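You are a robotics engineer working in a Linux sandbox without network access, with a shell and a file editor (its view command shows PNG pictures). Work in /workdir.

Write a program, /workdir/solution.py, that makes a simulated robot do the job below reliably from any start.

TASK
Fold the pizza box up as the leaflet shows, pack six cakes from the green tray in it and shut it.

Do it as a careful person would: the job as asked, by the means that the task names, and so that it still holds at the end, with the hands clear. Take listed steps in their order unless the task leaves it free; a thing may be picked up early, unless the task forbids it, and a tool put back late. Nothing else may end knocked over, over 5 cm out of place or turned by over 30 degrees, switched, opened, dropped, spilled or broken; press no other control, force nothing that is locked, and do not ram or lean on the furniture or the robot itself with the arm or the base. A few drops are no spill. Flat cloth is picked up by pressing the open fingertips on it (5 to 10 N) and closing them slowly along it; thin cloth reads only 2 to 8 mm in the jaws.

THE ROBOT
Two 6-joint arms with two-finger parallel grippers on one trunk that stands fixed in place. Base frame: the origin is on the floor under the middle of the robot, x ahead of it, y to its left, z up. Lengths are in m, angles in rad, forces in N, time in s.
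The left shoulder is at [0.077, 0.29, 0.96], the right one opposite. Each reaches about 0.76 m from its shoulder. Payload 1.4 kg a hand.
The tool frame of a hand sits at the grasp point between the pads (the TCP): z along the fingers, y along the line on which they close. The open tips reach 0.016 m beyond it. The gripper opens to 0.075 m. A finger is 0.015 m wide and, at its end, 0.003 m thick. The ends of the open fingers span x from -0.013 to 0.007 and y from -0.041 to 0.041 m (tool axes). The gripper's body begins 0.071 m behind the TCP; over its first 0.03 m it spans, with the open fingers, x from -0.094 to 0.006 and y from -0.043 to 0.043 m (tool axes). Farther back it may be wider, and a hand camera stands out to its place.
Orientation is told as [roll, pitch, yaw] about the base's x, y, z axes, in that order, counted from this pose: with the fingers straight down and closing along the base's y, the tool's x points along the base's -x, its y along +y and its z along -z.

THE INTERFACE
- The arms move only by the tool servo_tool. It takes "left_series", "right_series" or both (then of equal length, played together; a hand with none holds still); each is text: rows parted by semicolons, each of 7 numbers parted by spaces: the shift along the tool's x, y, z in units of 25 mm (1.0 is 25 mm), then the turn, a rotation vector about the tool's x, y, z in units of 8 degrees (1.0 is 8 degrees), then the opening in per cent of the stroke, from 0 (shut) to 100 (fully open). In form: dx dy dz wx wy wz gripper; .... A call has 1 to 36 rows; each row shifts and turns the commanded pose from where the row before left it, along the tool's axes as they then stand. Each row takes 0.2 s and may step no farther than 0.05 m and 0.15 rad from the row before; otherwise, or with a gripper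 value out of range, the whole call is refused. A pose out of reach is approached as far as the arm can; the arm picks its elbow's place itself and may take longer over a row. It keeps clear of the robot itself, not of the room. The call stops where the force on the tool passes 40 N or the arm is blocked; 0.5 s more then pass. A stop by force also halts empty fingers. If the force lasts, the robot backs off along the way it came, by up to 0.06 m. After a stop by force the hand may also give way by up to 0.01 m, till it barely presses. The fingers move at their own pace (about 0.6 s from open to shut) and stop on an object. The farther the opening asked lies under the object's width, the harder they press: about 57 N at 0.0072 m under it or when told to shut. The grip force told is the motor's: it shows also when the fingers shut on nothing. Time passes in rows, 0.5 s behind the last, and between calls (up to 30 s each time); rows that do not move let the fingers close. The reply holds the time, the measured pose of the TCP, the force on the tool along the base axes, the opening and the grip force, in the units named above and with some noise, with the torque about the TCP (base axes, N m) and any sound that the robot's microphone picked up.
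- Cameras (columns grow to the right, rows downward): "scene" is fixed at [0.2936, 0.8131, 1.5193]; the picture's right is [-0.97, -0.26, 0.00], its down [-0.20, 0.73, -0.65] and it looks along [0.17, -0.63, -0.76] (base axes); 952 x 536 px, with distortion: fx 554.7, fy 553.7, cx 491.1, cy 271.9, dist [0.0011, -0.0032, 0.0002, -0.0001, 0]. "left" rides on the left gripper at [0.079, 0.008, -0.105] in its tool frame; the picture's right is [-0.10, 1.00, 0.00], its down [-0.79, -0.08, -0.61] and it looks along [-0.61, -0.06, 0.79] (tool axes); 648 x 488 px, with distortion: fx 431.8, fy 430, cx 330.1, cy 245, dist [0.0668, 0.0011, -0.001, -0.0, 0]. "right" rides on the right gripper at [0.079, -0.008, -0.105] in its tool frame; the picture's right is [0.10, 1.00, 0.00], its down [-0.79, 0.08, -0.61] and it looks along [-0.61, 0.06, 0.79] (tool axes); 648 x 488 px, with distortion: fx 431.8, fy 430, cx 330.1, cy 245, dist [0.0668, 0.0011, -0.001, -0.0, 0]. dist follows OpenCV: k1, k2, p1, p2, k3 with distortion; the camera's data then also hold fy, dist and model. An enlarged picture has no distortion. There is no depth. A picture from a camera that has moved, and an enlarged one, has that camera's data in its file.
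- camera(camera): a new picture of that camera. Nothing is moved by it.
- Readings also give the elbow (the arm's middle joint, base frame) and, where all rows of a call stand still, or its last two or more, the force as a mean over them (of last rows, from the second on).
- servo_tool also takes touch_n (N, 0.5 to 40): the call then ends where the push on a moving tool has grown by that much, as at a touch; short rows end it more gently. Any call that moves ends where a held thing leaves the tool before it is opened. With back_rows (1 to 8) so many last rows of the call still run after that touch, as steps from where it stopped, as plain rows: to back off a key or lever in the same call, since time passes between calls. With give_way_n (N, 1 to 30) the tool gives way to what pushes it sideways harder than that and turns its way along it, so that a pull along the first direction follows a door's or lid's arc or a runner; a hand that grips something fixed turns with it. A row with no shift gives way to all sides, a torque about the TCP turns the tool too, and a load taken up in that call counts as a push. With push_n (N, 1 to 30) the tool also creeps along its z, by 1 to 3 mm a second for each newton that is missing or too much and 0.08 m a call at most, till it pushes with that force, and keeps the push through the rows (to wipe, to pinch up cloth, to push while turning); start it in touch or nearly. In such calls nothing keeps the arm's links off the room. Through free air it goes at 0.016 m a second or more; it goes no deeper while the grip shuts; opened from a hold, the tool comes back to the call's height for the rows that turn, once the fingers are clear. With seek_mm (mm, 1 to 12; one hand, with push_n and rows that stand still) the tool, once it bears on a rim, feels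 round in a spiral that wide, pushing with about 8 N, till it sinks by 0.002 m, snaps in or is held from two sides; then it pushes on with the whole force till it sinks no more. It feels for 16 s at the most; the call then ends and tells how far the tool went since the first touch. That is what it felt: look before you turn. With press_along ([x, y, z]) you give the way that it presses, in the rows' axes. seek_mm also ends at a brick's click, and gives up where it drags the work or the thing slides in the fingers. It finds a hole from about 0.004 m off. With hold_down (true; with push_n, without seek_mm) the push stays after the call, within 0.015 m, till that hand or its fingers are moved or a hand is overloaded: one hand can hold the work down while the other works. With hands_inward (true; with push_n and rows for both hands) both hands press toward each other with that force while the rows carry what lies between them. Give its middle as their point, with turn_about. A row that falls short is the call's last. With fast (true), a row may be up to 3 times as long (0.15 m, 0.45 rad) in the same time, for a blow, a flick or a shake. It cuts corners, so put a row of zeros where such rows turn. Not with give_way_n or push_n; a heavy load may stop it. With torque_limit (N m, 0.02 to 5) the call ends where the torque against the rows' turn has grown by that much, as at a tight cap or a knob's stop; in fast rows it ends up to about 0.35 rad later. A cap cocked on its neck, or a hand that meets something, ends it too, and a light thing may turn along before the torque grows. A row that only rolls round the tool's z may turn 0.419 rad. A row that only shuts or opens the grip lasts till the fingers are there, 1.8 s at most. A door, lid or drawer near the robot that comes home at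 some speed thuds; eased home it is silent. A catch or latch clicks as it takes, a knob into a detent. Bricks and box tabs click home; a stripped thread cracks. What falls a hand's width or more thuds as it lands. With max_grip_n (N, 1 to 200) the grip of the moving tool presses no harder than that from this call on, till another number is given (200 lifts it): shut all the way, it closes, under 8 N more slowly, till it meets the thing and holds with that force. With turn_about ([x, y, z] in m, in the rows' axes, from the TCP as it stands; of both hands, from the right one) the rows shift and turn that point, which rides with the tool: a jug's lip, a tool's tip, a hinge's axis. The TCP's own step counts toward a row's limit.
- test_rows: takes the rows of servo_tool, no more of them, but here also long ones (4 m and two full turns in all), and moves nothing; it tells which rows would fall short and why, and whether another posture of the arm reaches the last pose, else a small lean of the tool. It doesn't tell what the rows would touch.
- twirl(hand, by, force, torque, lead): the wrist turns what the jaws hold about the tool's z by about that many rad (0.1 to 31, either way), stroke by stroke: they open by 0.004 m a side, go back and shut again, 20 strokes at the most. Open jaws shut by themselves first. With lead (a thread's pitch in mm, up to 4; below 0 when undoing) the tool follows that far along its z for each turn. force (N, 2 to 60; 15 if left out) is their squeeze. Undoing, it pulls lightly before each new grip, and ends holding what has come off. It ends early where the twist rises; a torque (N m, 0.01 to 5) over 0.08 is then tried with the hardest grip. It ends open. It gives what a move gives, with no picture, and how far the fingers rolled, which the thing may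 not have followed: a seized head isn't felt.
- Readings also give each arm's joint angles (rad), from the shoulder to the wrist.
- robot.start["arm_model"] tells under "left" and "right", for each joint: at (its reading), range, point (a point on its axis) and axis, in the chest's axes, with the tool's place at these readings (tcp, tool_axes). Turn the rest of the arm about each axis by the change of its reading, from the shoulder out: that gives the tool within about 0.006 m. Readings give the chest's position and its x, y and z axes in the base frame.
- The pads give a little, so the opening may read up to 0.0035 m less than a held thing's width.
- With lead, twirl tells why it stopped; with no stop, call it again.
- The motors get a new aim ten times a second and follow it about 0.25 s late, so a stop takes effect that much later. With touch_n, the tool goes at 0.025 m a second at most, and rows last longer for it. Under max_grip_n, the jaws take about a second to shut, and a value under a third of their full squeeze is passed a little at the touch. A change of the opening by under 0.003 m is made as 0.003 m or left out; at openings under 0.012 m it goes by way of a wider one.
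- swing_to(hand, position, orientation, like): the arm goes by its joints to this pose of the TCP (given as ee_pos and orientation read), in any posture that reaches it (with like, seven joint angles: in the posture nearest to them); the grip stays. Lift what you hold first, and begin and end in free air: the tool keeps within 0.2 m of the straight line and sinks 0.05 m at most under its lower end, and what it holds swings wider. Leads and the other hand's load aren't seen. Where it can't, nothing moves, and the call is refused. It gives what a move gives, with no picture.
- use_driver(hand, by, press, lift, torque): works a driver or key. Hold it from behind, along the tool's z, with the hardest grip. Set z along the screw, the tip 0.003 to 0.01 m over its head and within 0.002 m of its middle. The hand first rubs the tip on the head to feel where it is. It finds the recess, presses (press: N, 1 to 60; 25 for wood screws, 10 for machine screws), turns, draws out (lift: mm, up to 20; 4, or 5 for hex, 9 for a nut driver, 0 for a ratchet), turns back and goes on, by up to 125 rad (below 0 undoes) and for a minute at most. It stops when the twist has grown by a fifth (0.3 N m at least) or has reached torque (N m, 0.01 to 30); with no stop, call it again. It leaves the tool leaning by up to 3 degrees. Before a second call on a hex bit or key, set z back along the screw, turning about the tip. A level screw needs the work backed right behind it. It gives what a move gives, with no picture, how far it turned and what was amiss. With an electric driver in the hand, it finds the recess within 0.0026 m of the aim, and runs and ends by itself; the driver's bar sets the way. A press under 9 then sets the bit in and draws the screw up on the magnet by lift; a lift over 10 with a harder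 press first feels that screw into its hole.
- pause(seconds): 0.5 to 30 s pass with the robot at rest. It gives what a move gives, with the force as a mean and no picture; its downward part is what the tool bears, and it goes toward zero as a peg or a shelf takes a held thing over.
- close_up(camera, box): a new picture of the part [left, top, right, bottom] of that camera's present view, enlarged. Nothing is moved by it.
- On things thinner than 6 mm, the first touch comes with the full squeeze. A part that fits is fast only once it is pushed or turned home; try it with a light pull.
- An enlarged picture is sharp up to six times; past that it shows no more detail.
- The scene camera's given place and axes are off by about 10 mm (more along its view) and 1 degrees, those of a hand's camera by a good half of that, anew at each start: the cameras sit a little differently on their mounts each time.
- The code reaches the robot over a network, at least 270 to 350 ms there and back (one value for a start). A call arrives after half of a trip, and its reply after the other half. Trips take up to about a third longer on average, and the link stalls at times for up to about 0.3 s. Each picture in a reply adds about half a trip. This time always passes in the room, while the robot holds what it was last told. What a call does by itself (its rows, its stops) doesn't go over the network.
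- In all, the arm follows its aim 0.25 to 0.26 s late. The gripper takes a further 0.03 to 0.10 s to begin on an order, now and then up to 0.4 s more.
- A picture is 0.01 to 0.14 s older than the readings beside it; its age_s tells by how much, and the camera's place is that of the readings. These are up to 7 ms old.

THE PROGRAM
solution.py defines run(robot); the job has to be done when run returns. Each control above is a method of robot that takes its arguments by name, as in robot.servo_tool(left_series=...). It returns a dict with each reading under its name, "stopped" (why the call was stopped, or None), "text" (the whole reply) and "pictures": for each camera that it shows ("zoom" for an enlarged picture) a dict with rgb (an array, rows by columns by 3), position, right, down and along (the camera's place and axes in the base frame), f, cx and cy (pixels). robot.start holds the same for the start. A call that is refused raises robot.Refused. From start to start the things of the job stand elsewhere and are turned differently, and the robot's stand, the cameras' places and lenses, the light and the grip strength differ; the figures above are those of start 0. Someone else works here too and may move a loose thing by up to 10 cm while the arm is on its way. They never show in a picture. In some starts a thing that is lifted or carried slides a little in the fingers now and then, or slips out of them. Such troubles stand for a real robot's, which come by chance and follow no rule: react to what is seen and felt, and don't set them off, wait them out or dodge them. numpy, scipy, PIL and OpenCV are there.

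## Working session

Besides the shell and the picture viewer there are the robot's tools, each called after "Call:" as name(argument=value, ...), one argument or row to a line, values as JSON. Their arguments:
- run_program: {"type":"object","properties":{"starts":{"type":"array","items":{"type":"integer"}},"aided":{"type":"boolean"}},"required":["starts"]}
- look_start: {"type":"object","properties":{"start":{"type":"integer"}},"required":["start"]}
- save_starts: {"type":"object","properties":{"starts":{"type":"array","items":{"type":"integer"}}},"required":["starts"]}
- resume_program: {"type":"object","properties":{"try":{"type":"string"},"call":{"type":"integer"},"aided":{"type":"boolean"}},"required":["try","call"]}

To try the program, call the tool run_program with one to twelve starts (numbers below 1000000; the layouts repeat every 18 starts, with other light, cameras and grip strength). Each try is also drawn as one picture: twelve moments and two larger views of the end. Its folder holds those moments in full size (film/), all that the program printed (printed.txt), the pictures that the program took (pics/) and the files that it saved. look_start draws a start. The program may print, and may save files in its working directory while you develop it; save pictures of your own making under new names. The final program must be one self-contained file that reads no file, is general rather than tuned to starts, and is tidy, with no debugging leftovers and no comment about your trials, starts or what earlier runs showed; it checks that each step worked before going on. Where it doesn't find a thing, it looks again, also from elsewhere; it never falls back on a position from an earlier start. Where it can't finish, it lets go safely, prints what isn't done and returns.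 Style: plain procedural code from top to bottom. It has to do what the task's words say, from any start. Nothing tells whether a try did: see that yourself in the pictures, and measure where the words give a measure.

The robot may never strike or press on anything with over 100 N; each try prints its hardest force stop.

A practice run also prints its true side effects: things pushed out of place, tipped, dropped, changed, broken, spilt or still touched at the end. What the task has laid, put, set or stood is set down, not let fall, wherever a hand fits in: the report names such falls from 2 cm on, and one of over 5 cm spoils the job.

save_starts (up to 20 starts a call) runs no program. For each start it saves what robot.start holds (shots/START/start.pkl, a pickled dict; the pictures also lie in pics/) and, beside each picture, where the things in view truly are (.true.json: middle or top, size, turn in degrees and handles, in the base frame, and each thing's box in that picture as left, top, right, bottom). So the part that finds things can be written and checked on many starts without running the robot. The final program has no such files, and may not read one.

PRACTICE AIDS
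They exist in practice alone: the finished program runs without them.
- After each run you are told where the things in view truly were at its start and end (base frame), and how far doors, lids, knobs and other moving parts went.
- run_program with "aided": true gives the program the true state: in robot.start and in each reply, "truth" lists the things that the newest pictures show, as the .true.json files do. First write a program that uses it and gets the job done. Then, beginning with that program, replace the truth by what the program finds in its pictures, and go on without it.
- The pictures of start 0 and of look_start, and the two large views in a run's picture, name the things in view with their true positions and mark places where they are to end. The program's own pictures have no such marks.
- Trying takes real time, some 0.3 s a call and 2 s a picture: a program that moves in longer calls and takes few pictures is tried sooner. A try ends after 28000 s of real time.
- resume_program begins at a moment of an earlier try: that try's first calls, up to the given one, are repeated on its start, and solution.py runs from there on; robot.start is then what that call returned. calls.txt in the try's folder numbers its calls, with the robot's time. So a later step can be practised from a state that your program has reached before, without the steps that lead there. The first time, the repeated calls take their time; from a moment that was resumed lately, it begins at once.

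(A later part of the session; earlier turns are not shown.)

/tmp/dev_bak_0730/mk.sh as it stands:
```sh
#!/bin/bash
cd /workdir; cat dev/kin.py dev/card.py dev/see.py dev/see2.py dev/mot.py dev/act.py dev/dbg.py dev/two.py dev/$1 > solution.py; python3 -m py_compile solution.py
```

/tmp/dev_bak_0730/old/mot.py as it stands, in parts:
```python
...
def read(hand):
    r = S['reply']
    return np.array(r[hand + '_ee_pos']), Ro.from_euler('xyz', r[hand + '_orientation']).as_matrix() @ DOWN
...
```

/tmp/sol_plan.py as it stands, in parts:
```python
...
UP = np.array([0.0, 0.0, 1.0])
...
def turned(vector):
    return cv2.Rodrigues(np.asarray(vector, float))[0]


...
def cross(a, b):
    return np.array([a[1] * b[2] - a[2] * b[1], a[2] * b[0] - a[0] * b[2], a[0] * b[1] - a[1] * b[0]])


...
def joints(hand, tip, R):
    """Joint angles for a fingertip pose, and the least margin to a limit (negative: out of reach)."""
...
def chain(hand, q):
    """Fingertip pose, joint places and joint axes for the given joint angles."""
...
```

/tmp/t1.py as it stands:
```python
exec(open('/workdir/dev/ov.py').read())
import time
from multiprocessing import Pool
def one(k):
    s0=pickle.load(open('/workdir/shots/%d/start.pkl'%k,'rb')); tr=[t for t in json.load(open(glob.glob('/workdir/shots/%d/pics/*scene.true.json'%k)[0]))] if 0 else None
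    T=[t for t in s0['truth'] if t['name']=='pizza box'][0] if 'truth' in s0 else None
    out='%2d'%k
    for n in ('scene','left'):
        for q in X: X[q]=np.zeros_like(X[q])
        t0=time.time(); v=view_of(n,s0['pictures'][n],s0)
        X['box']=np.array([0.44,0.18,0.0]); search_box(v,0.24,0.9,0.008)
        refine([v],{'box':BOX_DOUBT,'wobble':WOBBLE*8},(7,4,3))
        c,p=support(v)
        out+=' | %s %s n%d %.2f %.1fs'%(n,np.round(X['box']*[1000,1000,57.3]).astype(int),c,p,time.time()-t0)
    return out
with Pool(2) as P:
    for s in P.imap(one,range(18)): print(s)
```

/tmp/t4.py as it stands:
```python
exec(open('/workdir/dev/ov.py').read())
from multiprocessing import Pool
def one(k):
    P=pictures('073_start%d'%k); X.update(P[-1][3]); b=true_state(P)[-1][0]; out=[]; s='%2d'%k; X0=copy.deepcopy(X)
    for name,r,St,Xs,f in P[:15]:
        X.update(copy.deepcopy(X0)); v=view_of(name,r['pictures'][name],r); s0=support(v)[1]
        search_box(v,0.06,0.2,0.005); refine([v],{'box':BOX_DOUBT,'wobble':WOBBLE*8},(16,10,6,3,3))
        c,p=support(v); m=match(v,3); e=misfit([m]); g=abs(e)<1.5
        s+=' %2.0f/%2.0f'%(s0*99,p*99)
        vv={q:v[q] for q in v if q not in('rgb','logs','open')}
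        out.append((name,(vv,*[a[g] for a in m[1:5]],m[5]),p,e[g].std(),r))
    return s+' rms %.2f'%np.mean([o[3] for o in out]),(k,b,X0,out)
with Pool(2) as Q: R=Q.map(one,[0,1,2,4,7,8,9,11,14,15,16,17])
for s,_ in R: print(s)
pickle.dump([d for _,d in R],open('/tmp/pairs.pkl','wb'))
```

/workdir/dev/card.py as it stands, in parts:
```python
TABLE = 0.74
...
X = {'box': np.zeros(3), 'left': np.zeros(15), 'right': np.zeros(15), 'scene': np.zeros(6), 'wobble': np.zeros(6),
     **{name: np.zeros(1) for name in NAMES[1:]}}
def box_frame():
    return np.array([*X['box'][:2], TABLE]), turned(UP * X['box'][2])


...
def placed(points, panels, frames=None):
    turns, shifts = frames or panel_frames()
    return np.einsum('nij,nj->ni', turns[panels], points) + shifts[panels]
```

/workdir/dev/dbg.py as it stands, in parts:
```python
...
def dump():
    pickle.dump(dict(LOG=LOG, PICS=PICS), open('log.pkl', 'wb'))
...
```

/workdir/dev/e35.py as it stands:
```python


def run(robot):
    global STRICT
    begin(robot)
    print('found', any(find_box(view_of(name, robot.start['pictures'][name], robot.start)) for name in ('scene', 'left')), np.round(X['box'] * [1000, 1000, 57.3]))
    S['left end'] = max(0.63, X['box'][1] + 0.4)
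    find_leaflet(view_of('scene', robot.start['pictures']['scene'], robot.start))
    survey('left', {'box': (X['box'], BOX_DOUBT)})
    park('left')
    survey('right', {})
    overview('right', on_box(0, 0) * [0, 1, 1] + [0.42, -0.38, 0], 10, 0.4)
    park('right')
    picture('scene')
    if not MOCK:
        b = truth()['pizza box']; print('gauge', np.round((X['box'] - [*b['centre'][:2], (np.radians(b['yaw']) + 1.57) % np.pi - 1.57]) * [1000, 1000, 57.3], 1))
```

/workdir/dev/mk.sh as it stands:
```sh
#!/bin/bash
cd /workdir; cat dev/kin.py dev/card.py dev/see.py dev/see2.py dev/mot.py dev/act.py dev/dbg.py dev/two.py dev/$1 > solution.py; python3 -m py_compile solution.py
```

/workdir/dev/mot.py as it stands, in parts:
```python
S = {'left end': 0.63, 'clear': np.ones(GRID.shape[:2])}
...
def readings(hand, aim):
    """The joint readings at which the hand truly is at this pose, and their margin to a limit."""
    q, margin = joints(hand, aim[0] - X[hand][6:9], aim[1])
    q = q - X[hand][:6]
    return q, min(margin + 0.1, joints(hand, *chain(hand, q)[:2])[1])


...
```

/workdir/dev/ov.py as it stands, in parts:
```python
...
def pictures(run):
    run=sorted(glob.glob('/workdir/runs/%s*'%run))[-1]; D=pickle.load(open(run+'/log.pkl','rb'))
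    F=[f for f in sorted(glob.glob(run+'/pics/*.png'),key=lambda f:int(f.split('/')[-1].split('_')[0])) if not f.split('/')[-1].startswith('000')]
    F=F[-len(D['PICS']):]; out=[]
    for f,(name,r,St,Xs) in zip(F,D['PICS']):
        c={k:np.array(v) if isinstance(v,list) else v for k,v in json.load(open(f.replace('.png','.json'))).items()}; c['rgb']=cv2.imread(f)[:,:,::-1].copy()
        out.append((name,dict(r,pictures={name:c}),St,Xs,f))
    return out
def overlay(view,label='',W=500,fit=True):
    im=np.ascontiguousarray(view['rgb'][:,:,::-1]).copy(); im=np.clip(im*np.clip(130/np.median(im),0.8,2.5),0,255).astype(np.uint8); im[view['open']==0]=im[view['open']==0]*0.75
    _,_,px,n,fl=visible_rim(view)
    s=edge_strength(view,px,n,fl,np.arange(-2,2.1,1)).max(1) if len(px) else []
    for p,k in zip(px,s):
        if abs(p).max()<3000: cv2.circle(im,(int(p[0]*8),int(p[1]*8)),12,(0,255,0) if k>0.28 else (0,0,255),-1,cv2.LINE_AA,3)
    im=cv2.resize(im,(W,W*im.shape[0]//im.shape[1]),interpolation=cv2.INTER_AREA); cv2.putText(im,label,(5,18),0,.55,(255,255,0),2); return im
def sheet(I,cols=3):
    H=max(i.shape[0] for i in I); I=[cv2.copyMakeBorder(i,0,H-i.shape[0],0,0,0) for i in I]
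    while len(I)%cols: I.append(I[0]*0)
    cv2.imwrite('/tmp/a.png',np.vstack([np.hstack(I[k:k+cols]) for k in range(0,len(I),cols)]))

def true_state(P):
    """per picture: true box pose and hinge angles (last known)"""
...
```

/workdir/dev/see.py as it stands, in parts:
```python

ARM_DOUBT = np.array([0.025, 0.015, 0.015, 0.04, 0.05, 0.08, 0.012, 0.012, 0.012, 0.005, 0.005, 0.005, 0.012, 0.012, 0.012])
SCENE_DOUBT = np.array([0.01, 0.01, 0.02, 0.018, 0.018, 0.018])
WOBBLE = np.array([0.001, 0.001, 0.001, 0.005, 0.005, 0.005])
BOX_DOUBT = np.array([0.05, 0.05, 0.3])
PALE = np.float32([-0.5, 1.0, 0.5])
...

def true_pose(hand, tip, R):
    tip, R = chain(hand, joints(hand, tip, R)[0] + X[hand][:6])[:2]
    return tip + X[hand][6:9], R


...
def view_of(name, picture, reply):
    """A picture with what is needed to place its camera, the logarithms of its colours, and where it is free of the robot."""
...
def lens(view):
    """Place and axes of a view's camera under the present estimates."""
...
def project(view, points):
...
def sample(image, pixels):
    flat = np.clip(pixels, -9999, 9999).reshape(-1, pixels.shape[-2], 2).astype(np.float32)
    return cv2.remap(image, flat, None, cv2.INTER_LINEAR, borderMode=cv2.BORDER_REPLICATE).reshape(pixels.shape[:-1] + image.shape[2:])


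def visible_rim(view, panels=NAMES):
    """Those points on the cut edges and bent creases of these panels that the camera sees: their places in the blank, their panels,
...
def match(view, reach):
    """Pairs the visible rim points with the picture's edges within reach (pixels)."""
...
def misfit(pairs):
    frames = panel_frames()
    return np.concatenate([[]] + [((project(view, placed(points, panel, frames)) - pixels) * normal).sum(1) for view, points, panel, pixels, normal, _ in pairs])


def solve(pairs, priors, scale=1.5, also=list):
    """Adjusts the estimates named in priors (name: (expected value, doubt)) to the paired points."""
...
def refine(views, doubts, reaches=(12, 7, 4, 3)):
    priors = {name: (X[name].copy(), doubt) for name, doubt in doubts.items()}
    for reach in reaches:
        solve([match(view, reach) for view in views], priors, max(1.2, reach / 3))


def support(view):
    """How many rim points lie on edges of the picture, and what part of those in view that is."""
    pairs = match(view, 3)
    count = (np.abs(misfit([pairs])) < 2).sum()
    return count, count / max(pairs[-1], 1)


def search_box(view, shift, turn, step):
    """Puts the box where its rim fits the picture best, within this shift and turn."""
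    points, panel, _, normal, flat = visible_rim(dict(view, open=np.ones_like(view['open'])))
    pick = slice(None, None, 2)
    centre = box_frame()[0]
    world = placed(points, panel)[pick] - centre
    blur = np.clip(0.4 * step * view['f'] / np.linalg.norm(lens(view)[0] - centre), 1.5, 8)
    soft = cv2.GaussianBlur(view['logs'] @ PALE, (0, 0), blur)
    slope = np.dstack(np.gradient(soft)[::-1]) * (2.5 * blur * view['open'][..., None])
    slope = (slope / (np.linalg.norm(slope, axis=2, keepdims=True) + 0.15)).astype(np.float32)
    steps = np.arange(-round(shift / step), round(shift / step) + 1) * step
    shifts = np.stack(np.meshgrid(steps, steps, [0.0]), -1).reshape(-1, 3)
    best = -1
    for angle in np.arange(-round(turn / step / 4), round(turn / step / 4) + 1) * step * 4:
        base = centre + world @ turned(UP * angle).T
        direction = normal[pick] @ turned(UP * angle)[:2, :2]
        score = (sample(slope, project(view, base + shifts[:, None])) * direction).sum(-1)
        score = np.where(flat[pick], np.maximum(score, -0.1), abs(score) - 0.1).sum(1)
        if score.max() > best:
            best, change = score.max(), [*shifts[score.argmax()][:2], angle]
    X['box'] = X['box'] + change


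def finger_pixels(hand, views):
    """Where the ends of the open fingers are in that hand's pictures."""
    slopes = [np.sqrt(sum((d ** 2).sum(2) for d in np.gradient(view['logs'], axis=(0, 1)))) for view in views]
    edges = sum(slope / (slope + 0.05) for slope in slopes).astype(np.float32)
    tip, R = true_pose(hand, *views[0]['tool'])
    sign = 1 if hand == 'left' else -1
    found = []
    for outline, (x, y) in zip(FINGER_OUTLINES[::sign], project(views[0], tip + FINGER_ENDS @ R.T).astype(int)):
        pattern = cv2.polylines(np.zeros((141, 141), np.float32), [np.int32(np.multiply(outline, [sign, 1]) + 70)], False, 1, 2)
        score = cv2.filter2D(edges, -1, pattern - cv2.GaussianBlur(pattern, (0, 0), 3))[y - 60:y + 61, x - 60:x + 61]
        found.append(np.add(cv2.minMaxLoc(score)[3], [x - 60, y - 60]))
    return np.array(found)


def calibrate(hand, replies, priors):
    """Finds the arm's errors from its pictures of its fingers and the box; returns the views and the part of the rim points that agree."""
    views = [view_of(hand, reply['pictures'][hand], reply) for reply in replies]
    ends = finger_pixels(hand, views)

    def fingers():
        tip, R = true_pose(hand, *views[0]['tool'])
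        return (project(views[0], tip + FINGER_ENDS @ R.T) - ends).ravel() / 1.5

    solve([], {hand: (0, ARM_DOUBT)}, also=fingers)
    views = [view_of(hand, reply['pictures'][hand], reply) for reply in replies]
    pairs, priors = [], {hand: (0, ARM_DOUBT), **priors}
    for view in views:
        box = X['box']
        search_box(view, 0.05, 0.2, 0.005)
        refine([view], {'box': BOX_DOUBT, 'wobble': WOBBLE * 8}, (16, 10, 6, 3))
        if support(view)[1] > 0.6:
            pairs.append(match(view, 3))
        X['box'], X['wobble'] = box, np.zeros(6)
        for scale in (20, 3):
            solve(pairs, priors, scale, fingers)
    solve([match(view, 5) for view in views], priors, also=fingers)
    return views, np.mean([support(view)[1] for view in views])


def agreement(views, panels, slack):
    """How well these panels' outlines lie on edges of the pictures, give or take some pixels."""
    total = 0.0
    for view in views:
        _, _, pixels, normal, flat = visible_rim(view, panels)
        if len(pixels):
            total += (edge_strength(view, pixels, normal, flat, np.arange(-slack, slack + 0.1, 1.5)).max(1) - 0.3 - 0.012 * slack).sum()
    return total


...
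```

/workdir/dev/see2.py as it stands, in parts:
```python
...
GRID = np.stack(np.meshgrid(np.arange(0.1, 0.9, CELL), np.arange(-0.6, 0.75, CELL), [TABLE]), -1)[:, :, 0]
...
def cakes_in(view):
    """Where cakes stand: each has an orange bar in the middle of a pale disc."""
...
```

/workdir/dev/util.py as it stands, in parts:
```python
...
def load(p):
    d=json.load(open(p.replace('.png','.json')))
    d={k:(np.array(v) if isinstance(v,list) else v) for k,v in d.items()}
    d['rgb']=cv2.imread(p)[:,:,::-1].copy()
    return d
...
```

```bash
cd /workdir && python3 - <<'EOF'
p='dev/see.py'; s=open(p).read()
old=s[s.index('def search_box'):s.index('def finger_pixels')]
new='''def edge_field(view, blur):
    """For each pixel, the doubled direction of the edges near it, and the slope toward pale."""
    slopes = np.gradient(view['logs'], axis=(1, 0))
    xx, yy, xy = ((a * b).sum(2) for a, b in (slopes[:1] * 2, slopes[1:] * 2, slopes))
    lines = np.dstack([xx - yy, 2 * xy]) * (view['open'] / (xx + yy + 0.03 ** 2))[..., None]
    field = cv2.GaussianBlur(np.dstack([lines * 0.06, *(slope @ PALE * view['open'] for slope in slopes)]), (0, 0), blur) * np.float32(2.5 * blur)
    return field / (np.linalg.norm(field.reshape(*field.shape[:2], 2, 2), axis=3).repeat(2, 2) + 0.2)


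def search_box(view, shift, turn, step):
    """Puts the box where its rim fits the picture best, within this shift and turn."""
    points, panel, _, normal, flat = (column[::2] for column in visible_rim(dict(view, open=np.ones_like(view['open']))))
    centre = box_frame()[0]
    world = placed(points, panel) - centre
    field = edge_field(view, np.clip(0.4 * step * view['f'] / np.linalg.norm(lens(view)[0] - centre), 1.5, 8))
    steps = np.arange(-round(shift / step), round(shift / step) + 1) * step
    shifts = np.stack(np.meshgrid(steps, steps, [0.0]), -1).reshape(-1, 3)
    best = -np.inf
    for angle in np.arange(-round(turn / step / 4), round(turn / step / 4) + 1) * step * 4:
        a = np.arctan2(normal[:, 1], normal[:, 0]) - angle
        pattern = np.c_[np.cos(2 * a), np.sin(2 * a), 0.5 * flat * np.cos(a), 0.5 * flat * np.sin(a)]
        score = np.einsum('snk,nk->s', sample(field, project(view, centre + world @ turned(UP * angle).T + shifts[:, None])), pattern)
        if score.max() > best:
            best, change = score.max(), [*shifts[score.argmax()][:2], angle]
    X['box'] = X['box'] + change


'''
s=s.replace(old,new); open(p,'w').write(s)
p='dev/ov.py'; s=open(p).read()
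s=s.replace("run=sorted(glob.glob('/workdir/runs/%s*'%run))[-1]","run=sorted(glob.glob('/workdir/runs/%s*'%run))[0]"); open(p,'w').write(s)
EOF
sh dev/mk.sh e35.py; OMP_NUM_THREADS=1 python3 /tmp/t4.py;  OMP_NUM_THREADS=1 python3 /tmp/t1.py | cut -c1-100
```

```text
 0 99/99 87/96 94/98 80/97 98/98 83/85 37/55 34/99 82/88 91/96 46/70 65/72 86/90 69/75 67/86 rms 0.51
 1 90/95 86/99 84/98 86/99 98/99 92/92 77/97 72/97 92/98 82/92 95/91 77/94 97/98 81/90 73/94 rms 0.50
 2 75/94 78/99 99/99 98/99 80/99 83/91 76/85 87/99 74/98 85/94 96/93 76/90 97/99 77/94 74/94 rms 0.47
 4 98/98 89/98 87/99 68/94 98/98 85/99 79/96 41/99 61/79 73/94 48/70 62/78 89/93 76/89 81/85 rms 0.52
 7 91/98 80/99 98/99 96/99 97/99 99/99 73/85 78/98 79/82 75/95 70/78 51/80 84/94 33/80 72/87 rms 0.52
 8 85/93 83/99 91/99 94/97 91/99 84/89 79/92 90/94 92/98 76/94 72/71 71/83 98/99 80/90 57/84 rms 0.52
 9 78/92 76/99 88/99 90/99 98/99 53/91 57/94 81/99 90/88 92/95 84/86 77/93 85/94 54/83 74/89 rms 0.51
11 90/99 73/97 95/99 79/99 98/98 89/91 70/72 58/92 89/90 93/92 33/85 73/76 77/81 90/90 73/88 rms 0.47
14 98/99 83/96 93/98 75/94 99/99 71/76 45/62 55/83 89/89 90/95 51/75 46/89 77/86 89/91 77/82 rms 0.54
15 98/99 89/98 94/99 76/98 97/97 93/93 80/94 37/88 12/32 10/48  5/31 10/27  7/31 19/42  2/19 rms 0.66
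16 70/94 62/99 92/99 97/99 99/99 85/99 90/99 90/99 88/86 73/94 89/97 60/76 85/94 82/89 66/84 rms 0.51
17 74/94 73/99 92/99 98/98 93/97 88/97 79/93 74/94 88/90 84/96 61/84 71/83 81/90 66/82 64/87 rms 0.50
 0 | scene [417 237 -29] n439 1.00 3.2s | left [406 238 -26] n169 0.98 3.4s
 1 | scene [524 234  21] n436 0.99 3.1s | left [504 250  21] n263 0.99 3.3s
 2 | scene [390 122  17] n441 1.00 3.5s | left [386 129  19] n149 0.74 3.7s
 3 | scene [434 185   6] n431 0.98 3.4s | left [443 174   2] n249 0.95 3.7s
 4 | scene [493 273  -5] n439 1.00 3.5s | left [490 261  -7] n182 0.97 3.6s
 5 | scene [502 148   8] n433 0.98 3.5s | left [491 145   6] n246 0.96 3.6s
 6 | scene [469 164  18] n436 0.99 3.5s | left [464 178  17] n213 0.93 3.5s
 7 | scene [415 196  -3] n434 0.98 3.4s | left [412 199  -2] n194 0.98 3.4s
 8 | scene [407 273  28] n191 0.93 3.2s | left [425 249  26] n242 0.98 3.5s
 9 | scene [449  52 -21] n433 0.99 3.5s | left [455  37 -21] n257 0.97 3.8s
10 | scene [463 207 -19] n420 1.00 3.3s | left [464 173 -26] n144 0.67 3.4s
11 | scene [354 261 -19] n406 0.97 3.5s | left [351 249 -18] n149 0.94 3.6s
12 | scene [379 232  -7] n435 0.99 3.3s | left [363 256   0] n203 0.99 3.5s
13 | scene [357 141 -16] n430 0.98 3.5s | left [365 141 -16] n135 1.00 3.6s
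14 | scene [386 252 -11] n426 0.97 3.4s | left [376 268  -4] n98 0.93 3.7s
15 | scene [483 312   9] n427 1.00 3.2s | left [476 302   9] n191 0.78 3.5s
16 | scene [456 193   3] n272 0.89 3.5s | left [451 199   2] n178 0.96 3.6s
17 | scene [351 167  -9] n255 0.97 3.3s | left [360 167 -10] n153 0.99 3.6s
```

```bash
cd /workdir && cat > /tmp/t3.py <<'EOF'
exec(open('/workdir/dev/ov.py').read())
I=[]
P=pictures('073_start15'); X0=copy.deepcopy(P[-1][3])
for k in (8,9,12):
    X.update(copy.deepcopy(X0)); name,r,St,Xs,f=P[k]; v=view_of(name,r['pictures'][name],r)
    search_box(v,0.06,0.2,0.005); I.append(overlay(v,'search %s'%np.round((X['box']-X0['box'])*1000),560))
    refine([v],{'box':BOX_DOUBT,'wobble':WOBBLE*8},(16,10,6,3,3)); I.append(overlay(v,'%s'%np.round(X['wobble']*1000),560))
sheet(I[::2]+I[1::2],3)
EOF
OMP_NUM_THREADS=1 python3 /tmp/t3.py
```

```text
(no output)
```

View /tmp/a.png

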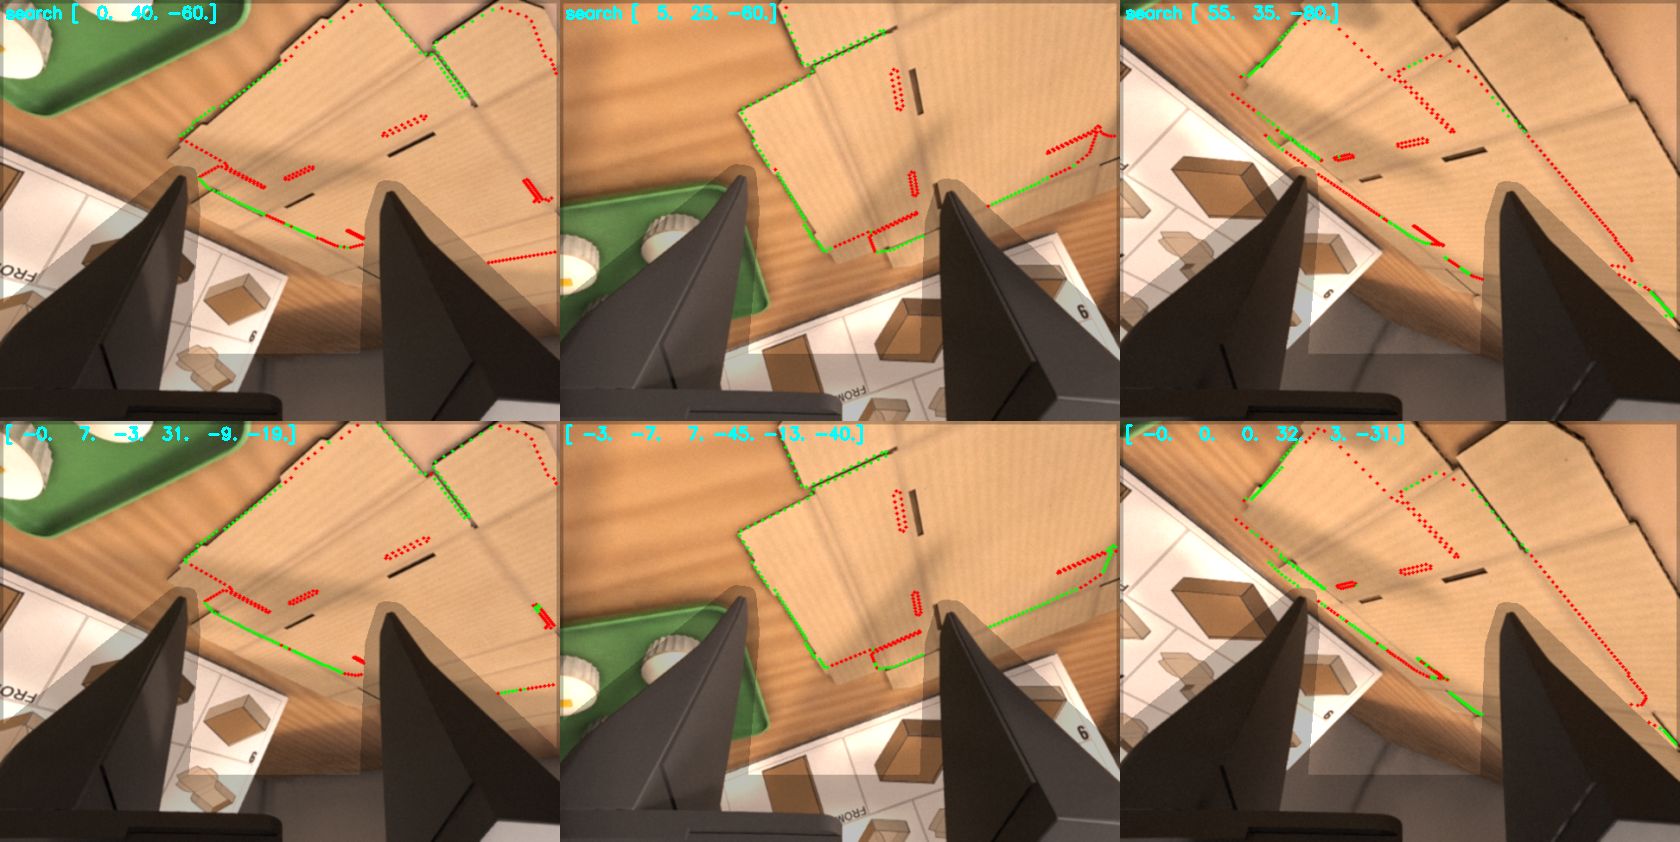

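```bash
cd /workdir && cat > /tmp/t4.py <<'EOF'
exec(open('/workdir/dev/ov.py').read())
from multiprocessing import Pool
def one(k):
    P=pictures('073_start%d'%k); X.update(P[-1][3]); b=true_state(P)[-1][0]; out=[]; X0=copy.deepcopy(X)
    for name,r,St,Xs,f in P[:15]:
        best=None
        for dz in ((0,0.015,0.03) if k==15 and name=='right' else (0,)):
            X.update(copy.deepcopy(X0)); v=view_of(name,r['pictures'][name],r); X[name][8]-=dz
            search_box(v,0.06,0.2,0.005); refine([v],{'box':BOX_DOUBT,'wobble':WOBBLE*12},(16,10,6,3,3))
            c,p=support(v)
            if best is None or p>best[0]: best=p,match(v,3),copy.deepcopy(X)
        p,m,Xb=best; X.update(Xb); g=abs(misfit([m]))<1.5; pts,pan,px,n=[a[g] for a in m[1:5]]
        e,A=lens(v); o,B=box_frame(); e,A=B.T@(e-o),B.T@A     # camera in box frame
        def res(x,e=e,A=A):
            vv=dict(v,name='scene',position=e+A@x[:3],axes=A@turned(x[3:])); return ((project(vv,pts)-px)*n).sum(1)
        X['scene']=np.zeros(6); X['wobble']=np.zeros(6)
        sol=least_squares(res,np.zeros(6),x_scale=1e-3); e,A=e+A@sol.x[:3],A@turned(sol.x[3:])
        C=np.linalg.inv(sol.jac.T@sol.jac/2.0**2)
        tip,R=v['tool']; out.append(dict(k=k,hand=name,p=p,e=e,A=A,C=C,tip=tip,R=R,ce=R.T@(np.array(v['position'])-tip),cA=R.T@v['axes'],q=np.array(r[name+'_joint angles']),b=b,F=r[name+'_wrist_force'],T=r[name+'_wrist_torque']))
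    return out
with Pool(2) as Q: R=Q.map(one,[0,1,2,4,7,8,9,11,14,15,16,17])
pickle.dump(R,open('/tmp/poses.pkl','wb')); print([round(o['p'],2) for o in R[9]])
EOF
OMP_NUM_THREADS=1 python3 /tmp/t4.py
cat > /tmp/t5.py <<'EOF'
exec(open('/workdir/dev/ov.py').read())
R=pickle.load(open('/tmp/poses.pkl','rb'))
def grav(hand,q):
    tip,Rr,pts,axes=chain(hand,q)
    M=[(1.2,(pts[1]+pts[2])/2,1),(1.0,(pts[2]+pts[3])/2,2),(0.4,pts[3]*.5+pts[4]*.5,3),(0.3,pts[4],4),(0.7,tip+Rr@[-0.035,0,-0.115],5)]
    return np.array([sum(m*9.81*np.cross(c-pts[j],-UP)@axes[j] for m,c,l in M if l>=j) for j in range(6)])
rows=[]
for V in R:
    prev={}
    for o in V:
        h=o['hand']; q=joints(h,o['tip'],o['R'])[0]; o['qq']=q; o['g']=grav(h,q); o['dir']=np.sign(q-prev.get(h,q)); prev[h]=q
        def cam(x,o=o,q=q,h=h):
            tip,Rr=chain(h,q+x[:6])[:2]; tip=tip+x[6:9]; A=Rr@o['cA']; e=tip+Rr@o['ce']+A@x[9:12]; A=A@turned(x[12:15])
            B=turned(UP*(o['b'][2]+x[17])); org=np.array([o['b'][0]+x[15],o['b'][1]+x[16],TABLE]); e,A=B.T@(e-org),B.T@A
            return np.r_[o['A'].T@(e-o['e']),Rotation.from_matrix(o['A'].T@A).as_rotvec()]
        o['cam']=cam
def lin(o,x0):
    r=o['cam'](x0); J=np.array([(o['cam'](x0+1e-5*d)-r)/1e-5 for d in np.eye(18)]).T; return r-J@x0,J
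V=[o for v in R for o in v if o['p']>0.65]; arms=sorted({(o['k'],o['hand']) for o in V}); ks=sorted({o['k'] for o in V})
print('gravity torque mean/std',np.round(np.mean([o['g'] for o in V],0),2),np.round(np.std([o['g'] for o in V],0),2))
def fit(feats,label,own=None):
    nf=len(feats(V[0])); no=len(own(V[0])) if own else 0; na=15+no; N=len(arms)*na+len(ks)*3+nf; x=np.zeros(N)
    prior=np.r_[np.tile(np.r_[ARM_DOUBT*1.3,[d for _,_,d in own(V[0])] if own else []],len(arms)),np.tile([.0006,.0006,.005],len(ks)),np.ones(nf)]
    for it in range(3):
        A=[];b=[];Es=[]
        for o in V:
            E=np.zeros((18,N)); i=arms.index((o['k'],o['hand']))*na; E[:15,i:i+15]=np.eye(15); j=len(arms)*na+ks.index(o['k'])*3; E[15:,j:j+3]=np.eye(3)
            for n,(jt,val) in enumerate(feats(o)): E[jt,N-nf+n]=val
            if own:
                for n,(jt,val,_) in enumerate(own(o)): E[jt,i+15+n]=val
            r,J=lin(o,E@x); W=np.linalg.cholesky(np.linalg.inv(o['C']+np.diag([.0005]*3+[.0015]*3)**2)).T
            A.append(W@J@E); b.append(-W@r); Es.append(E)
        x=np.linalg.lstsq(np.vstack(A+[np.diag(1/prior)]),np.concatenate(b+[np.zeros(N)]),rcond=None)[0]
    chi=np.vstack(A)@x-np.concatenate(b)
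    print(label,'chi %.2f'%chi.std(),'glob',np.round(x[N-nf:]*1000,1)); P=x[:len(arms)*na].reshape(-1,na)
    print('    mean',np.round(P.mean(0)*1000),'std',np.round(P.std(0)*1000)); return x,P
fit(lambda o:[],'M0')
fit(lambda o:[(j,o['g'][j]) for j in range(1,6)],'sag')
fit(lambda o:[(j,o['g'][j]) for j in range(1,6)]+[(j,np.tanh(o['g'][j]/.03)) for j in range(3,6)],'sag+lash')
fit(lambda o:[(j,o['g'][j]) for j in range(1,6)]+[(j,o['dir'][j]) for j in range(6)],'sag+dir')
fit(lambda o:[(j,o['g'][j]) for j in range(1,6)]+[(j,np.tanh(o['g'][j]/.03)) for j in range(3,6)]+[(j,o['dir'][j]) for j in range(6)],'sag+lash+dir')
fit(lambda o:[(j,o['g'][j]) for j in range(1,6)]+[(j,np.tanh(o['g'][j]/.03)) for j in range(3,6)],'sag+lash+own scale',lambda o:[(j,o['qq'][j],.02) for j in range(6)])
EOF
OMP_NUM_THREADS=1 python3 /tmp/t5.py
```

```text
[np.float64(1.0), np.float64(1.0), np.float64(1.0), np.float64(0.99), np.float64(0.97), np.float64(0.94), np.float64(0.95), np.float64(0.89), np.float64(0.48), np.float64(0.48), np.float64(0.44), np.float64(0.41), np.float64(0.88), np.float64(0.45), np.float64(0.42)]
gravity torque mean/std [ 0.    9.2   4.73  0.14 -0.    0.  ] [0.   2.35 0.31 0.33 0.11 0.02]
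M0 chi 1.43 glob []
    mean [-2. -2. 20. -5.  6. -1.  4. -4.  1.  1.  2.  1.  4. -0. -1.] std [11. 18. 18. 36. 34. 31.  8.  4.  5.  3.  3.  6.  6.  5.  5.]
sag chi 1.29 glob [  1.1   2.2  14.    6.5 -27.6]
    mean [ -3. -14.  -1.   4.   6.  -1.   3.  -4.   1.   1.   1.   3.   4.  -1.  -1.] std [11. 14. 10. 33. 34. 30.  8.  4.  4.  3.  3.  6.  5.  5.  5.]
sag+lash chi 1.24 glob [   1.     1.9   12.5  -35.3 -992.5    1.4    7.1   34.3]
    mean [ -2. -15.   1.   3.   7.  -1.   3.  -4.   1.   1.   0.   3.   7.  -1.  -2.] std [11. 14. 11. 33. 34. 31.  8.  4.  4.  3.  3.  6.  5.  5.  5.]
sag+dir chi 1.10 glob [   0.6    2.2   12.1    4.6 -101.6   -3.    -1.4   -1.    -1.2   -1.2   -1.3]
    mean [-1. -4. -5.  3.  7. -0.  3. -4.  1.  1.  1.  1.  3. -1. -2.] std [11. 14. 10. 34. 34. 31.  8.  4.  3.  3.  3.  6.  5.  5.  5.]
sag+lash+dir chi 1.09 glob [   0.8    2.4    6.2    1.5 -642.1    2.7    0.5   19.8   -2.9   -1.3   -1.    -1.5   -1.4   -1.1]
    mean [-1. -6. -6.  4.  7.  0.  3. -4.  1.  1.  1.  2.  3. -1. -2.] std [11. 14. 10. 33. 34. 31.  8.  4.  3.  3.  3.  6.  5.  5.  5.]
sag+lash+own scale chi 1.14 glob [ -0.6   5.7   5.3 -18.2 -93.5   1.3   5.   -0.8]
    mean [  3.   1.   5.   6.   7.  -1.   3.  -3.   0.   1.   2.   2.   5.  -1.  -1.  -6.  -2. -12.  -7.  -0.  -0.] std [12. 15.  8. 29. 34. 30.  8.  4.  4.  3.  3.  7.  6.  5.  5.  6.  6.  7.  5.  4.  2.]
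```

```bash
cd /workdir && python3 - <<'EOF'
p='dev/see.py'; s=open(p).read()
s=s.replace("ARM_DOUBT = np.array([0.025, 0.015, 0.015, 0.04, 0.05, 0.08, 0.012, 0.012, 0.012, 0.005, 0.005, 0.005, 0.012, 0.012, 0.012])",
"ARM_DOUBT = np.array([0.015, 0.018, 0.014, 0.04, 0.04, 0.04, 0.008, 0.006, 0.006, 0.004, 0.004, 0.007, 0.008, 0.008, 0.008])")
s=s.replace("""def true_pose(hand, tip, R):
    tip, R = chain(hand, joints(hand, tip, R)[0] + X[hand][:6])[:2]
""","""def joint_errors(hand, q):
    \"\"\"How far the joints stand from their readings: by their offsets, and sagging under the arm's weight.\"\"\"
    return X[hand][:6] + SAG @ np.sin(np.cumsum(q[1:4]) - [0, 0.2405, 0])


def true_pose(hand, tip, R):
    q = joints(hand, tip, R)[0]
    tip, R = chain(hand, q + joint_errors(hand, q))[:2]
""")
s=s.replace("SCENE_DOUBT =","SAG = np.array([(0, 0, 0), (0.005, 0.003, 0.001), (0, 0.01, 0.003), (0, 0, 0.016), (0, 0, 0), (0, 0, 0)])\nSCENE_DOUBT =",1)
old=s[s.index("    for view in views:\n        box = X['box']"):s.index("def agreement")]
new='''    for view in views:
        box, arm = X['box'], X[hand]
        for pitch, swing in itertools.product((0, 0.05, -0.05, 0.1, -0.1), (0, 0.06, -0.06)) if not pairs else [(0, 0)]:
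            X[hand] = arm + pitch * np.eye(15)[3] + swing * np.eye(15)[4]
            search_box(view, 0.05 if not pairs else 0.03, 0.16, 0.005)
            refine([view], {'box': BOX_DOUBT, 'wobble': WOBBLE * 10}, (16, 10, 6, 3))
            found = [match(view, 3)] if support(view)[1] > 0.7 else []
            X['box'], X[hand], X['wobble'] = box, arm, np.zeros(6)
            if found:
                pairs += found
                solve(pairs, priors, 20, fingers)
                break
    solve(pairs, priors, 3, fingers)
    return views, np.mean(abs(misfit(pairs)) < 5) * len(pairs) / len(views) if pairs else 0


'''
s=s.replace(old,new); open(p,'w').write(s)
p='dev/mot.py'; s=open(p).read()
s=s.replace("    q = q - X[hand][:6]\n","    q = q - joint_errors(hand, q)\n"); open(p,'w').write(s)
EOF
sh dev/mk.sh e35.py; cat > /tmp/t6.py <<'EOF'
exec(open('/workdir/dev/ov.py').read())
from multiprocessing import Pool
import time
def one(k):
    P=pictures('073_start%d'%k); b=true_state(P)[-1][0]; t0=time.time()
    for q in X: X[q]=np.zeros_like(X[q])
    X['box']=P[0][3]['box']; s='%2d'%k
    for h,rs,pr in (('left',P[:8],{'box':(X['box'],BOX_DOUBT)}),('right',P[8:15],{})):
        V,q=calibrate(h,[p[1] for p in rs],pr); s+=' %.2f %.2f %s'%(q,np.mean([support(v)[1] for v in V]),np.round(X[h][:9]*1000).astype(int))
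    pickle.dump(X,open('/tmp/X%d.pkl'%k,'wb'))
    return s+' %s %.0fs'%(np.round((X['box']-b)*[1000,1000,57.3],1),time.time()-t0)
with Pool(2) as Q:
    for s in Q.imap(one,[0,1,2,4,7,8,9,11,14,15,16,17]): print(s)
EOF
OMP_NUM_THREADS=1 python3 /tmp/t6.py
```

```text
 0 0.87 0.79 [  0 -19  -5  60  57  52   0   0  -6] 0.98 0.71 [  5   6 -21  33  45 -44   3   0   1] [-15.4  11.6   0.8] 5s
 1 1.00 0.90 [  0 -11   2  15  44   8   1   0   0] 0.99 0.86 [  2 -22   6   5 -11  10   1  11  -5] [-6.6 11.   1.1] 5s
 2 1.00 0.91 [  0  -2  11 -21  54  12   0   0   6] 0.98 0.84 [ 18  11  -4 -26 -14   1   6   2   7] [-1.4  9.8  1.3] 4s
 4 0.99 0.89 [  0  -2  -3  19 -11 -27   0   0   2] 0.99 0.71 [ -6   7 -26 -49 -16 -42 -25   0   3] [-8.  -0.9 -0.5] 7s
 7 1.00 0.92 [  0  -7  -1 -20 -30   4   0   0   2] 0.99 0.73 [-28  36 -17  37  60  16   6 -10   7] [-0.3 -4.4  0. ] 4s
 8 1.00 0.86 [  0   1   3  19 -24   4   0   0   3] 1.00 0.81 [ -3 -12  -7 -36 -19 -45 -21   0  -3] [-11.   -4.8  -0.5] 4s
 9 1.00 0.87 [  0 -12   7  19  15 -14   0   0   0] 0.99 0.82 [  8  -1   7 -52 -25  18 -14  -1   6] [-9.4  2.2  0.1] 6s
11 1.00 0.86 [  0  -6  -2 -27  36 -13   0   0   2] 1.00 0.76 [  6   6 -15  24 -10 -31  14   3   0] [ 4.1  6.3 -0. ] 4s
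14 0.86 0.84 [-1 -9 -2 30 42 89  0  0 -1] 0.98 0.78 [  6   3  -8   1 -46 -35  -8  14   2] [-8.9 11.7  0. ] 5s
15 1.00 0.92 [  0   1 -13 -58  47   2   0   0   3] 0.92 0.69 [ -9   2   5  75 -29 -22  29  13  -2] [12.4 11.1  0.9] 6s
16 0.99 0.83 [  0  -5   8  38  33 -28   1   0   4] 0.98 0.78 [ -9  14 -23  43   1  27  -7  -1   2] [-14.9   3.1   0.2] 4s
17 1.00 0.93 [  0  -8   7  -9 -28  -7   0   0   3] 0.99 0.79 [ -8   9 -17 -11 -24 -16 -11  -2   1] [-4.1 -4.1 -0.2] 4s
```

```bash
cd /workdir && cat >> dev/see2.py <<'EOF'


def find_edge(views):
    """Finds how far ahead the table begins: its wood is warmer in colour than the floor and the robot."""
    beside, table, seen = abs(GRID[..., 1] - X['box'][1]) < 0.2, 1.0, 1.0
    for logs, card, free in map(table_map, views):
        table = table + (((logs[..., 0] - logs[..., 2] > -0.1) | card) & free & beside).sum(0)
        seen = seen + (free & beside).sum(0)
    S['edge'] = GRID[0, (table < 0.5 * seen) & (GRID[0, :, 0] < X['box'][0] - 0.13), 0].max(initial=0.1)
    return table / seen  #D
EOF
sh dev/mk.sh e35.py; cat > /tmp/t7.py <<'EOF'
exec(open('/workdir/dev/ov.py').read())
from multiprocessing import Pool
E={0:.23,1:.35,2:.19,4:.28,7:.19,8:.165,9:.23,11:.18,14:.18,15:.28,16:.24,17:.19}
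def one(k):
    P=pictures('073_start%d'%k); X.update(pickle.load(open('/tmp/X%d.pkl'%k,'rb'))); g=X['box'][:2]-true_state(P)[-1][0][:2]
    V=[view_of(n,r['pictures'][n],r) for n,r,*_ in P]; s='%2d %.3f'%(k,E[k]+g[0])
    refine(V[-1:],{'scene':SCENE_DOUBT},(16,10,6,3)); s+=' scene %.2f'%support(V[-1])[1]
    for W in (V[:8],V[-1:],V):
        f=find_edge(W); s+=' | %.3f'%S['edge']
    s0=pickle.load(open('/workdir/shots/%d/start.pkl'%k,'rb'))
    T=np.array([t['centre'] for t in P[15][1]['truth'] if t['name']=='cake'])
    for v in V[15:]:
        C=np.array(cakes_in(v)); s+=' | %d'%len(C)
        if len(C): d=np.array([c[:2]-g-T[np.argmin(np.linalg.norm(T[:,:2]-c[:2]+g,axis=1)),:2] for c in C]); s+=' %s %s'%(np.round(d.mean(0)*1000),np.round(d.std(0)*1000))
    return s,cv2.resize(V[15]['rgb'][...,::-1],(324,244))
with Pool(2) as Q: R=Q.map(one,list(E))
for s,_ in R: print(s)
sheet([i for _,i in R],4)
EOF
OMP_NUM_THREADS=1 python3 /tmp/t7.py
```

```text
 0 0.215 scene 0.98 | 0.218 | 0.148 | 0.218 | 5 [11. -3.] [1. 0.] | 6 [6. 1.] [1. 1.]
 1 0.343 scene 0.99 | 0.326 | 0.360 | 0.318 | 4 [-3. -2.] [2. 1.] | 0
 2 0.189 scene 1.00 | 0.182 | 0.176 | 0.182 | 4 [10. -4.] [2. 1.] | 0
 4 0.272 scene 0.99 | 0.278 | 0.264 | 0.320 | 6 [-0. -2.] [0. 0.] | 1 [-1.  2.] [0. 0.]
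 7 0.190 scene 0.97 | 0.186 | 0.188 | 0.186 | 6 [ 2. -4.] [1. 1.] | 0
 8 0.154 scene 0.88 | 0.174 | 0.178 | 0.174 | 4 [-4. -4.] [1. 1.] | 1 [ 1. -2.] [0. 0.]
 9 0.221 scene 1.00 | 0.224 | 0.226 | 0.226 | 6 [ 2. -4.] [1. 1.] | 6 [3. 1.] [0. 1.]
11 0.184 scene 0.96 | 0.188 | 0.196 | 0.188 | 5 [ 5. -3.] [1. 0.] | 0
14 0.171 scene 0.38 | 0.176 | 0.166 | 0.232 | 5 [ 1. -3.] [1. 1.] | 6 [ 92. -15.] [165. 230.]
15 0.292 scene 0.98 | 0.296 | 0.280 | 0.296 | 5 [-6. -6.] [1. 1.] | 0
16 0.225 scene 0.92 | 0.220 | 0.242 | 0.220 | 6 [ 2. -4.] [1. 0.] | 6 [ 2. -1.] [1. 1.]
17 0.186 scene 0.89 | 0.132 | 0.208 | 0.134 | 4 [-3. -6.] [1. 1.] | 6 [-2.  1.] [0. 1.]
```

View /tmp/a.png

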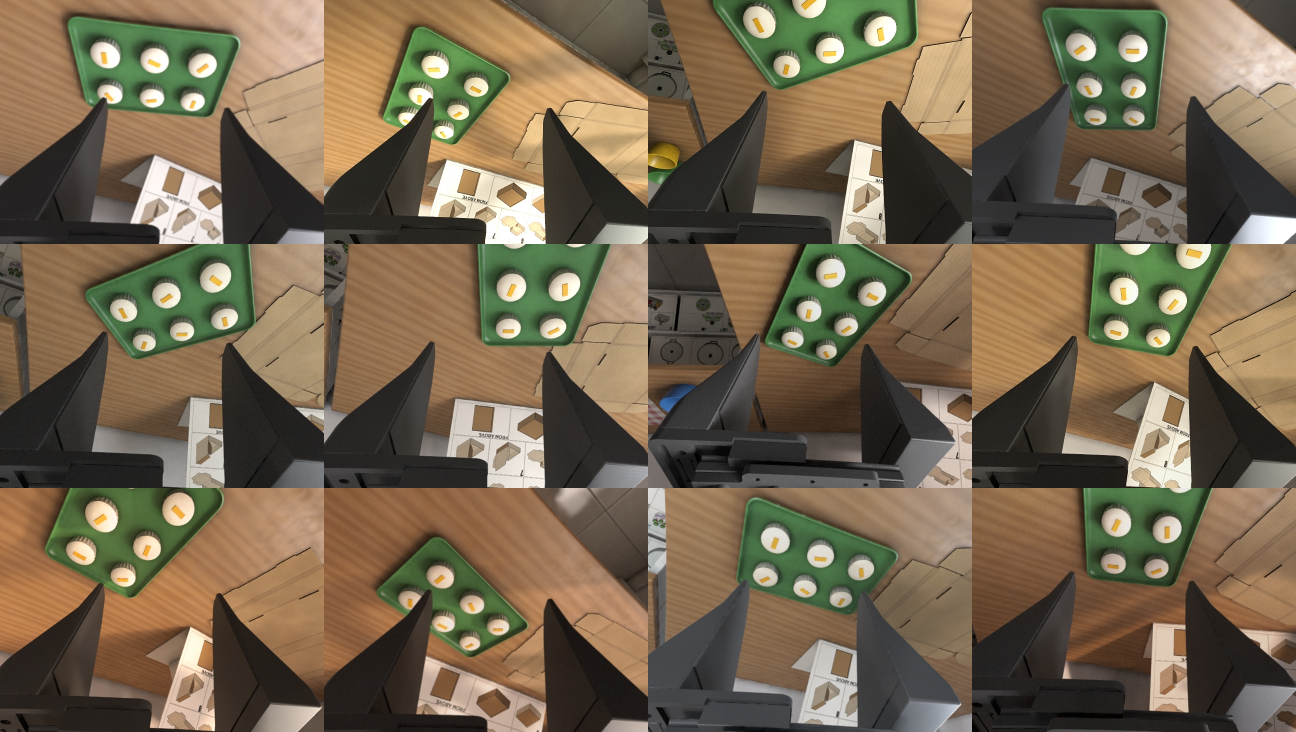

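```bash
cd /workdir && for f in e20 e21 e22 e23 e24 e25 e26 e27 e28 e29 e30 e31 e32 e33; do echo "== $f"; grep -v '^$' dev/$f.py | tail -n +2 | cut -c1-210 | head -9; done 2>/dev/null | head -80; grep -h -i "dragged" -A3 runs/0*/printed.txt | cut -c1-220 | head -12
```

```text
== e20
    resume(robot, '041_start3'); true_angles(); S['verbose'] = True
    X['near front ear'][0] = X['far front ear'][0] = 78
    raise_front(); roll_front(); look()
== e21
    print([(t['now']) for n, t in sorted(truth().items()) if n in ('front wall', 'inner wall', 'wall top')])
def run(robot):
    resume(robot, '047_start3'); true_angles()
    resync('left', 0); S['busy'] = True
    hand, busy = 'left', claimed('right', S['aim', 'right'])
    found = []
    B = box_frame()[1]
    for u, sign, yaw, a, b in itertools.product((-0.075, -0.055, 0.035, 0.055, 0.075), (-1, 1), (-40, -20, 0, 20, 40), (-30, -15, 0, 15, 30), (-20, -10, 0, 10, 20)):
        aim = pose(on_box(u, -0.077, 0.055), rot(B[:, 1], a) @ rot(B[:, 0], b) @ rot(UP, yaw) @ facing(sign * B[:, 1]))
== e22
    resume(robot, '052_start3'); true_angles(); S['plans'] = True
    raise_lid(); park('left'); picture('scene'); true_angles(); show('parked')
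== e23
    resume(robot, '052_start3'); true_angles(); S['plans'] = True
    print({n: round(float(X[n][0])) for n in NAMES[1:]})
    for ang in ({}, {'back wall': 90, 'lid': 30}, {'back wall': 90, 'lid': 42}, {'back wall': 90, 'lid': 52}):
        for spot in [(u, v) for u in (-0.04, 0.0, 0.04) for v in (-0.04, -0.025, -0.01)]:
            f = stances('right', [spot], np.zeros(3), ang)
            if f:
                m, a = max(f, key=lambda o: o[0]); B = box_frame()[1]
                print(ang, spot, len(f), round(m, 3), np.round(B.T @ a[1][:, 2], 2), np.round(B.T @ a[1][:, 0], 2), round(a[3][2]), round(off_card(spheres('right', a)[2:], panel_frames(ang)) * 1000))
== e24
    begin(robot); X['box'] = np.array([0.44, 0.18, 0.0])
    for p, lean in (((0.38, 0.36, 0.95), 40), ((0.36, 0.42, 0.98), 46)):
        R = rot([0, 0, 1], 8) @ rot([1, 0, 0], lean) @ facing([0, -1, 0])
        aim = pose(p, R, OPEN); print(margin('left', aim))
        travel('left', aim, wait=1); picture('left')
== e25
    resume(robot, '052_start3'); true_angles(); S['plans'] = True; S['left end'] = 0.186 + 0.49
    drag((0.41, 0.126, 0.0)); look()
    raise_lid(); park('left'); picture('scene'); true_angles(); show('parked')
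== e26
    resume(robot, '059_start3'); true_angles(); S['plans'] = True; S['left end'] = 0.186 + 0.49
    look()
    raise_lid(); park('left'); picture('scene'); true_angles(); show('parked')
== e27
    resume(robot, '059_start3'); true_angles(); S['plans'] = True; S['left end'] = 0.186 + 0.49
    look()
    raise_lid()
    fold_wing('near'); fold_wing('far'); fold_lid_flap(); look()
== e28
    resume(robot, '063_start3'); true_angles(); S['plans'] = True; S['left end'] = 0.186 + 0.49
    raise_lid()
    fold_wing('near'); fold_wing('far'); fold_lid_flap()
    if MOCK: X['lid'][0] = 10; shut_lid()
== e29
    edge = -43 * np.cos(np.radians(X[name][0]))
    knots = [(edge - 9, 30, edge + 12, -12, 0), (0, 33, 24, -8, 1.5), (14, 33, 32, 0, 3), (21, 26, 30, 0, 3), (25, 17, 28, 0, 2), (26, 9, 26, 0, 1)]
    pinch_tab(name, 0.257, (0, -1, 0), knots, FLOOR)
    inspect(name)
def run(robot):
    resume(robot, '064_start3'); true_angles(); S['plans'] = True; S['left end'] = 0.186 + 0.49
    pinch_wing('near wing'); fold_wing('far'); fold_lid_flap()
    if MOCK: X['back wall'][0] = 14; X['lid'][0] = 37
    push_wall()
== e30
    resume(robot, '064_start3'); true_angles(); S['plans'] = True; S['left end'] = 0.186 + 0.49
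    S['hold'] = lambda: (robot.pause(seconds=30), robot.pause(seconds=30), picture('left'), show('held'))
    grips = [(rot(UP, tilt) @ [0, -1, 0], 162) for tilt in (30, 25, 20, 15, 10)]
    bend_tab('near wing', (-0.128, 0.25), grips, FLOOR, 0.055, [{'lid': X['lid'][0] - k} for k in (0, 15, 30)])
    inspect('near')
== e31
    resume(robot, '064_start3'); true_angles(); S['left end'] = 0.186 + 0.49
    name, hand = 'near wing', 'left'
    into = rot(UP, 10) @ [0, -1, 0]
    R = np.array([cross(UP, into), UP, into]).T
    point = np.array([-0.128, 0.25, HALF_CARD]) + R[:, 0] * 0.004
    def at_(angle, gap=0):
        return grasping(hand, name, point, R, gap, {name: angle})
    _, _, stance = get_ready([(hand, 0, [hovering(hand, at_(73, 0.055), 0.06), at_(73), at_(135)], [])], FLOOR)
    press('right', stance)
== e32
    resume(robot, '066_start3'); true_angles(); room_for(0.435, 0.186)
    if MOCK: X['back wall'][0] = 40; X['lid'][0] = 42; X['near wing'][0] = 92
    fold_wing('far')
dragged t=610 box 420,158,5/0 BW=-2 | [-32  93   1] d[ 2  9 -2] r[ 3  0 -1] F[-1  4 11] g0 | [ -75 -123    5] d[ 1 -1  2] r[0 0 0] F[2 6 9] g0
look [-3.5 -5.8 -0. ] [0.58 0.35] t=615 box 420,156,5/0 
plan left [-0.015, -1.0, 0.0, 1.0] m0.25 | hold [-40 -25] lean15 m0.33 apart96 card10 F-17
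look [-3.7 -6.   0.2] [0.81 0.53] t=624 
--
dragged t=606 box 426,113,3/0 BW=-2 | [-23  56   1] d[ 0  2 -2] r[ 1  1 -1] F[-2  3 10] g0 | [ -81 -150    5] d[ 2 -2  2] r[-1 -1 -1] F[2 6 8] g0
look [-5.6 -6.8 -0.5] [0.71 0.2 ] t=611 box 426,112,3/0 
plan left [-0.015, -1.0, -6.0, 1.0] m0.25 | hold [-40 -25] lean15 m0.58 apart105 card9 F-18
look [-3.3 -6.1 -0.2] [0.97 0.59] t=622 
```

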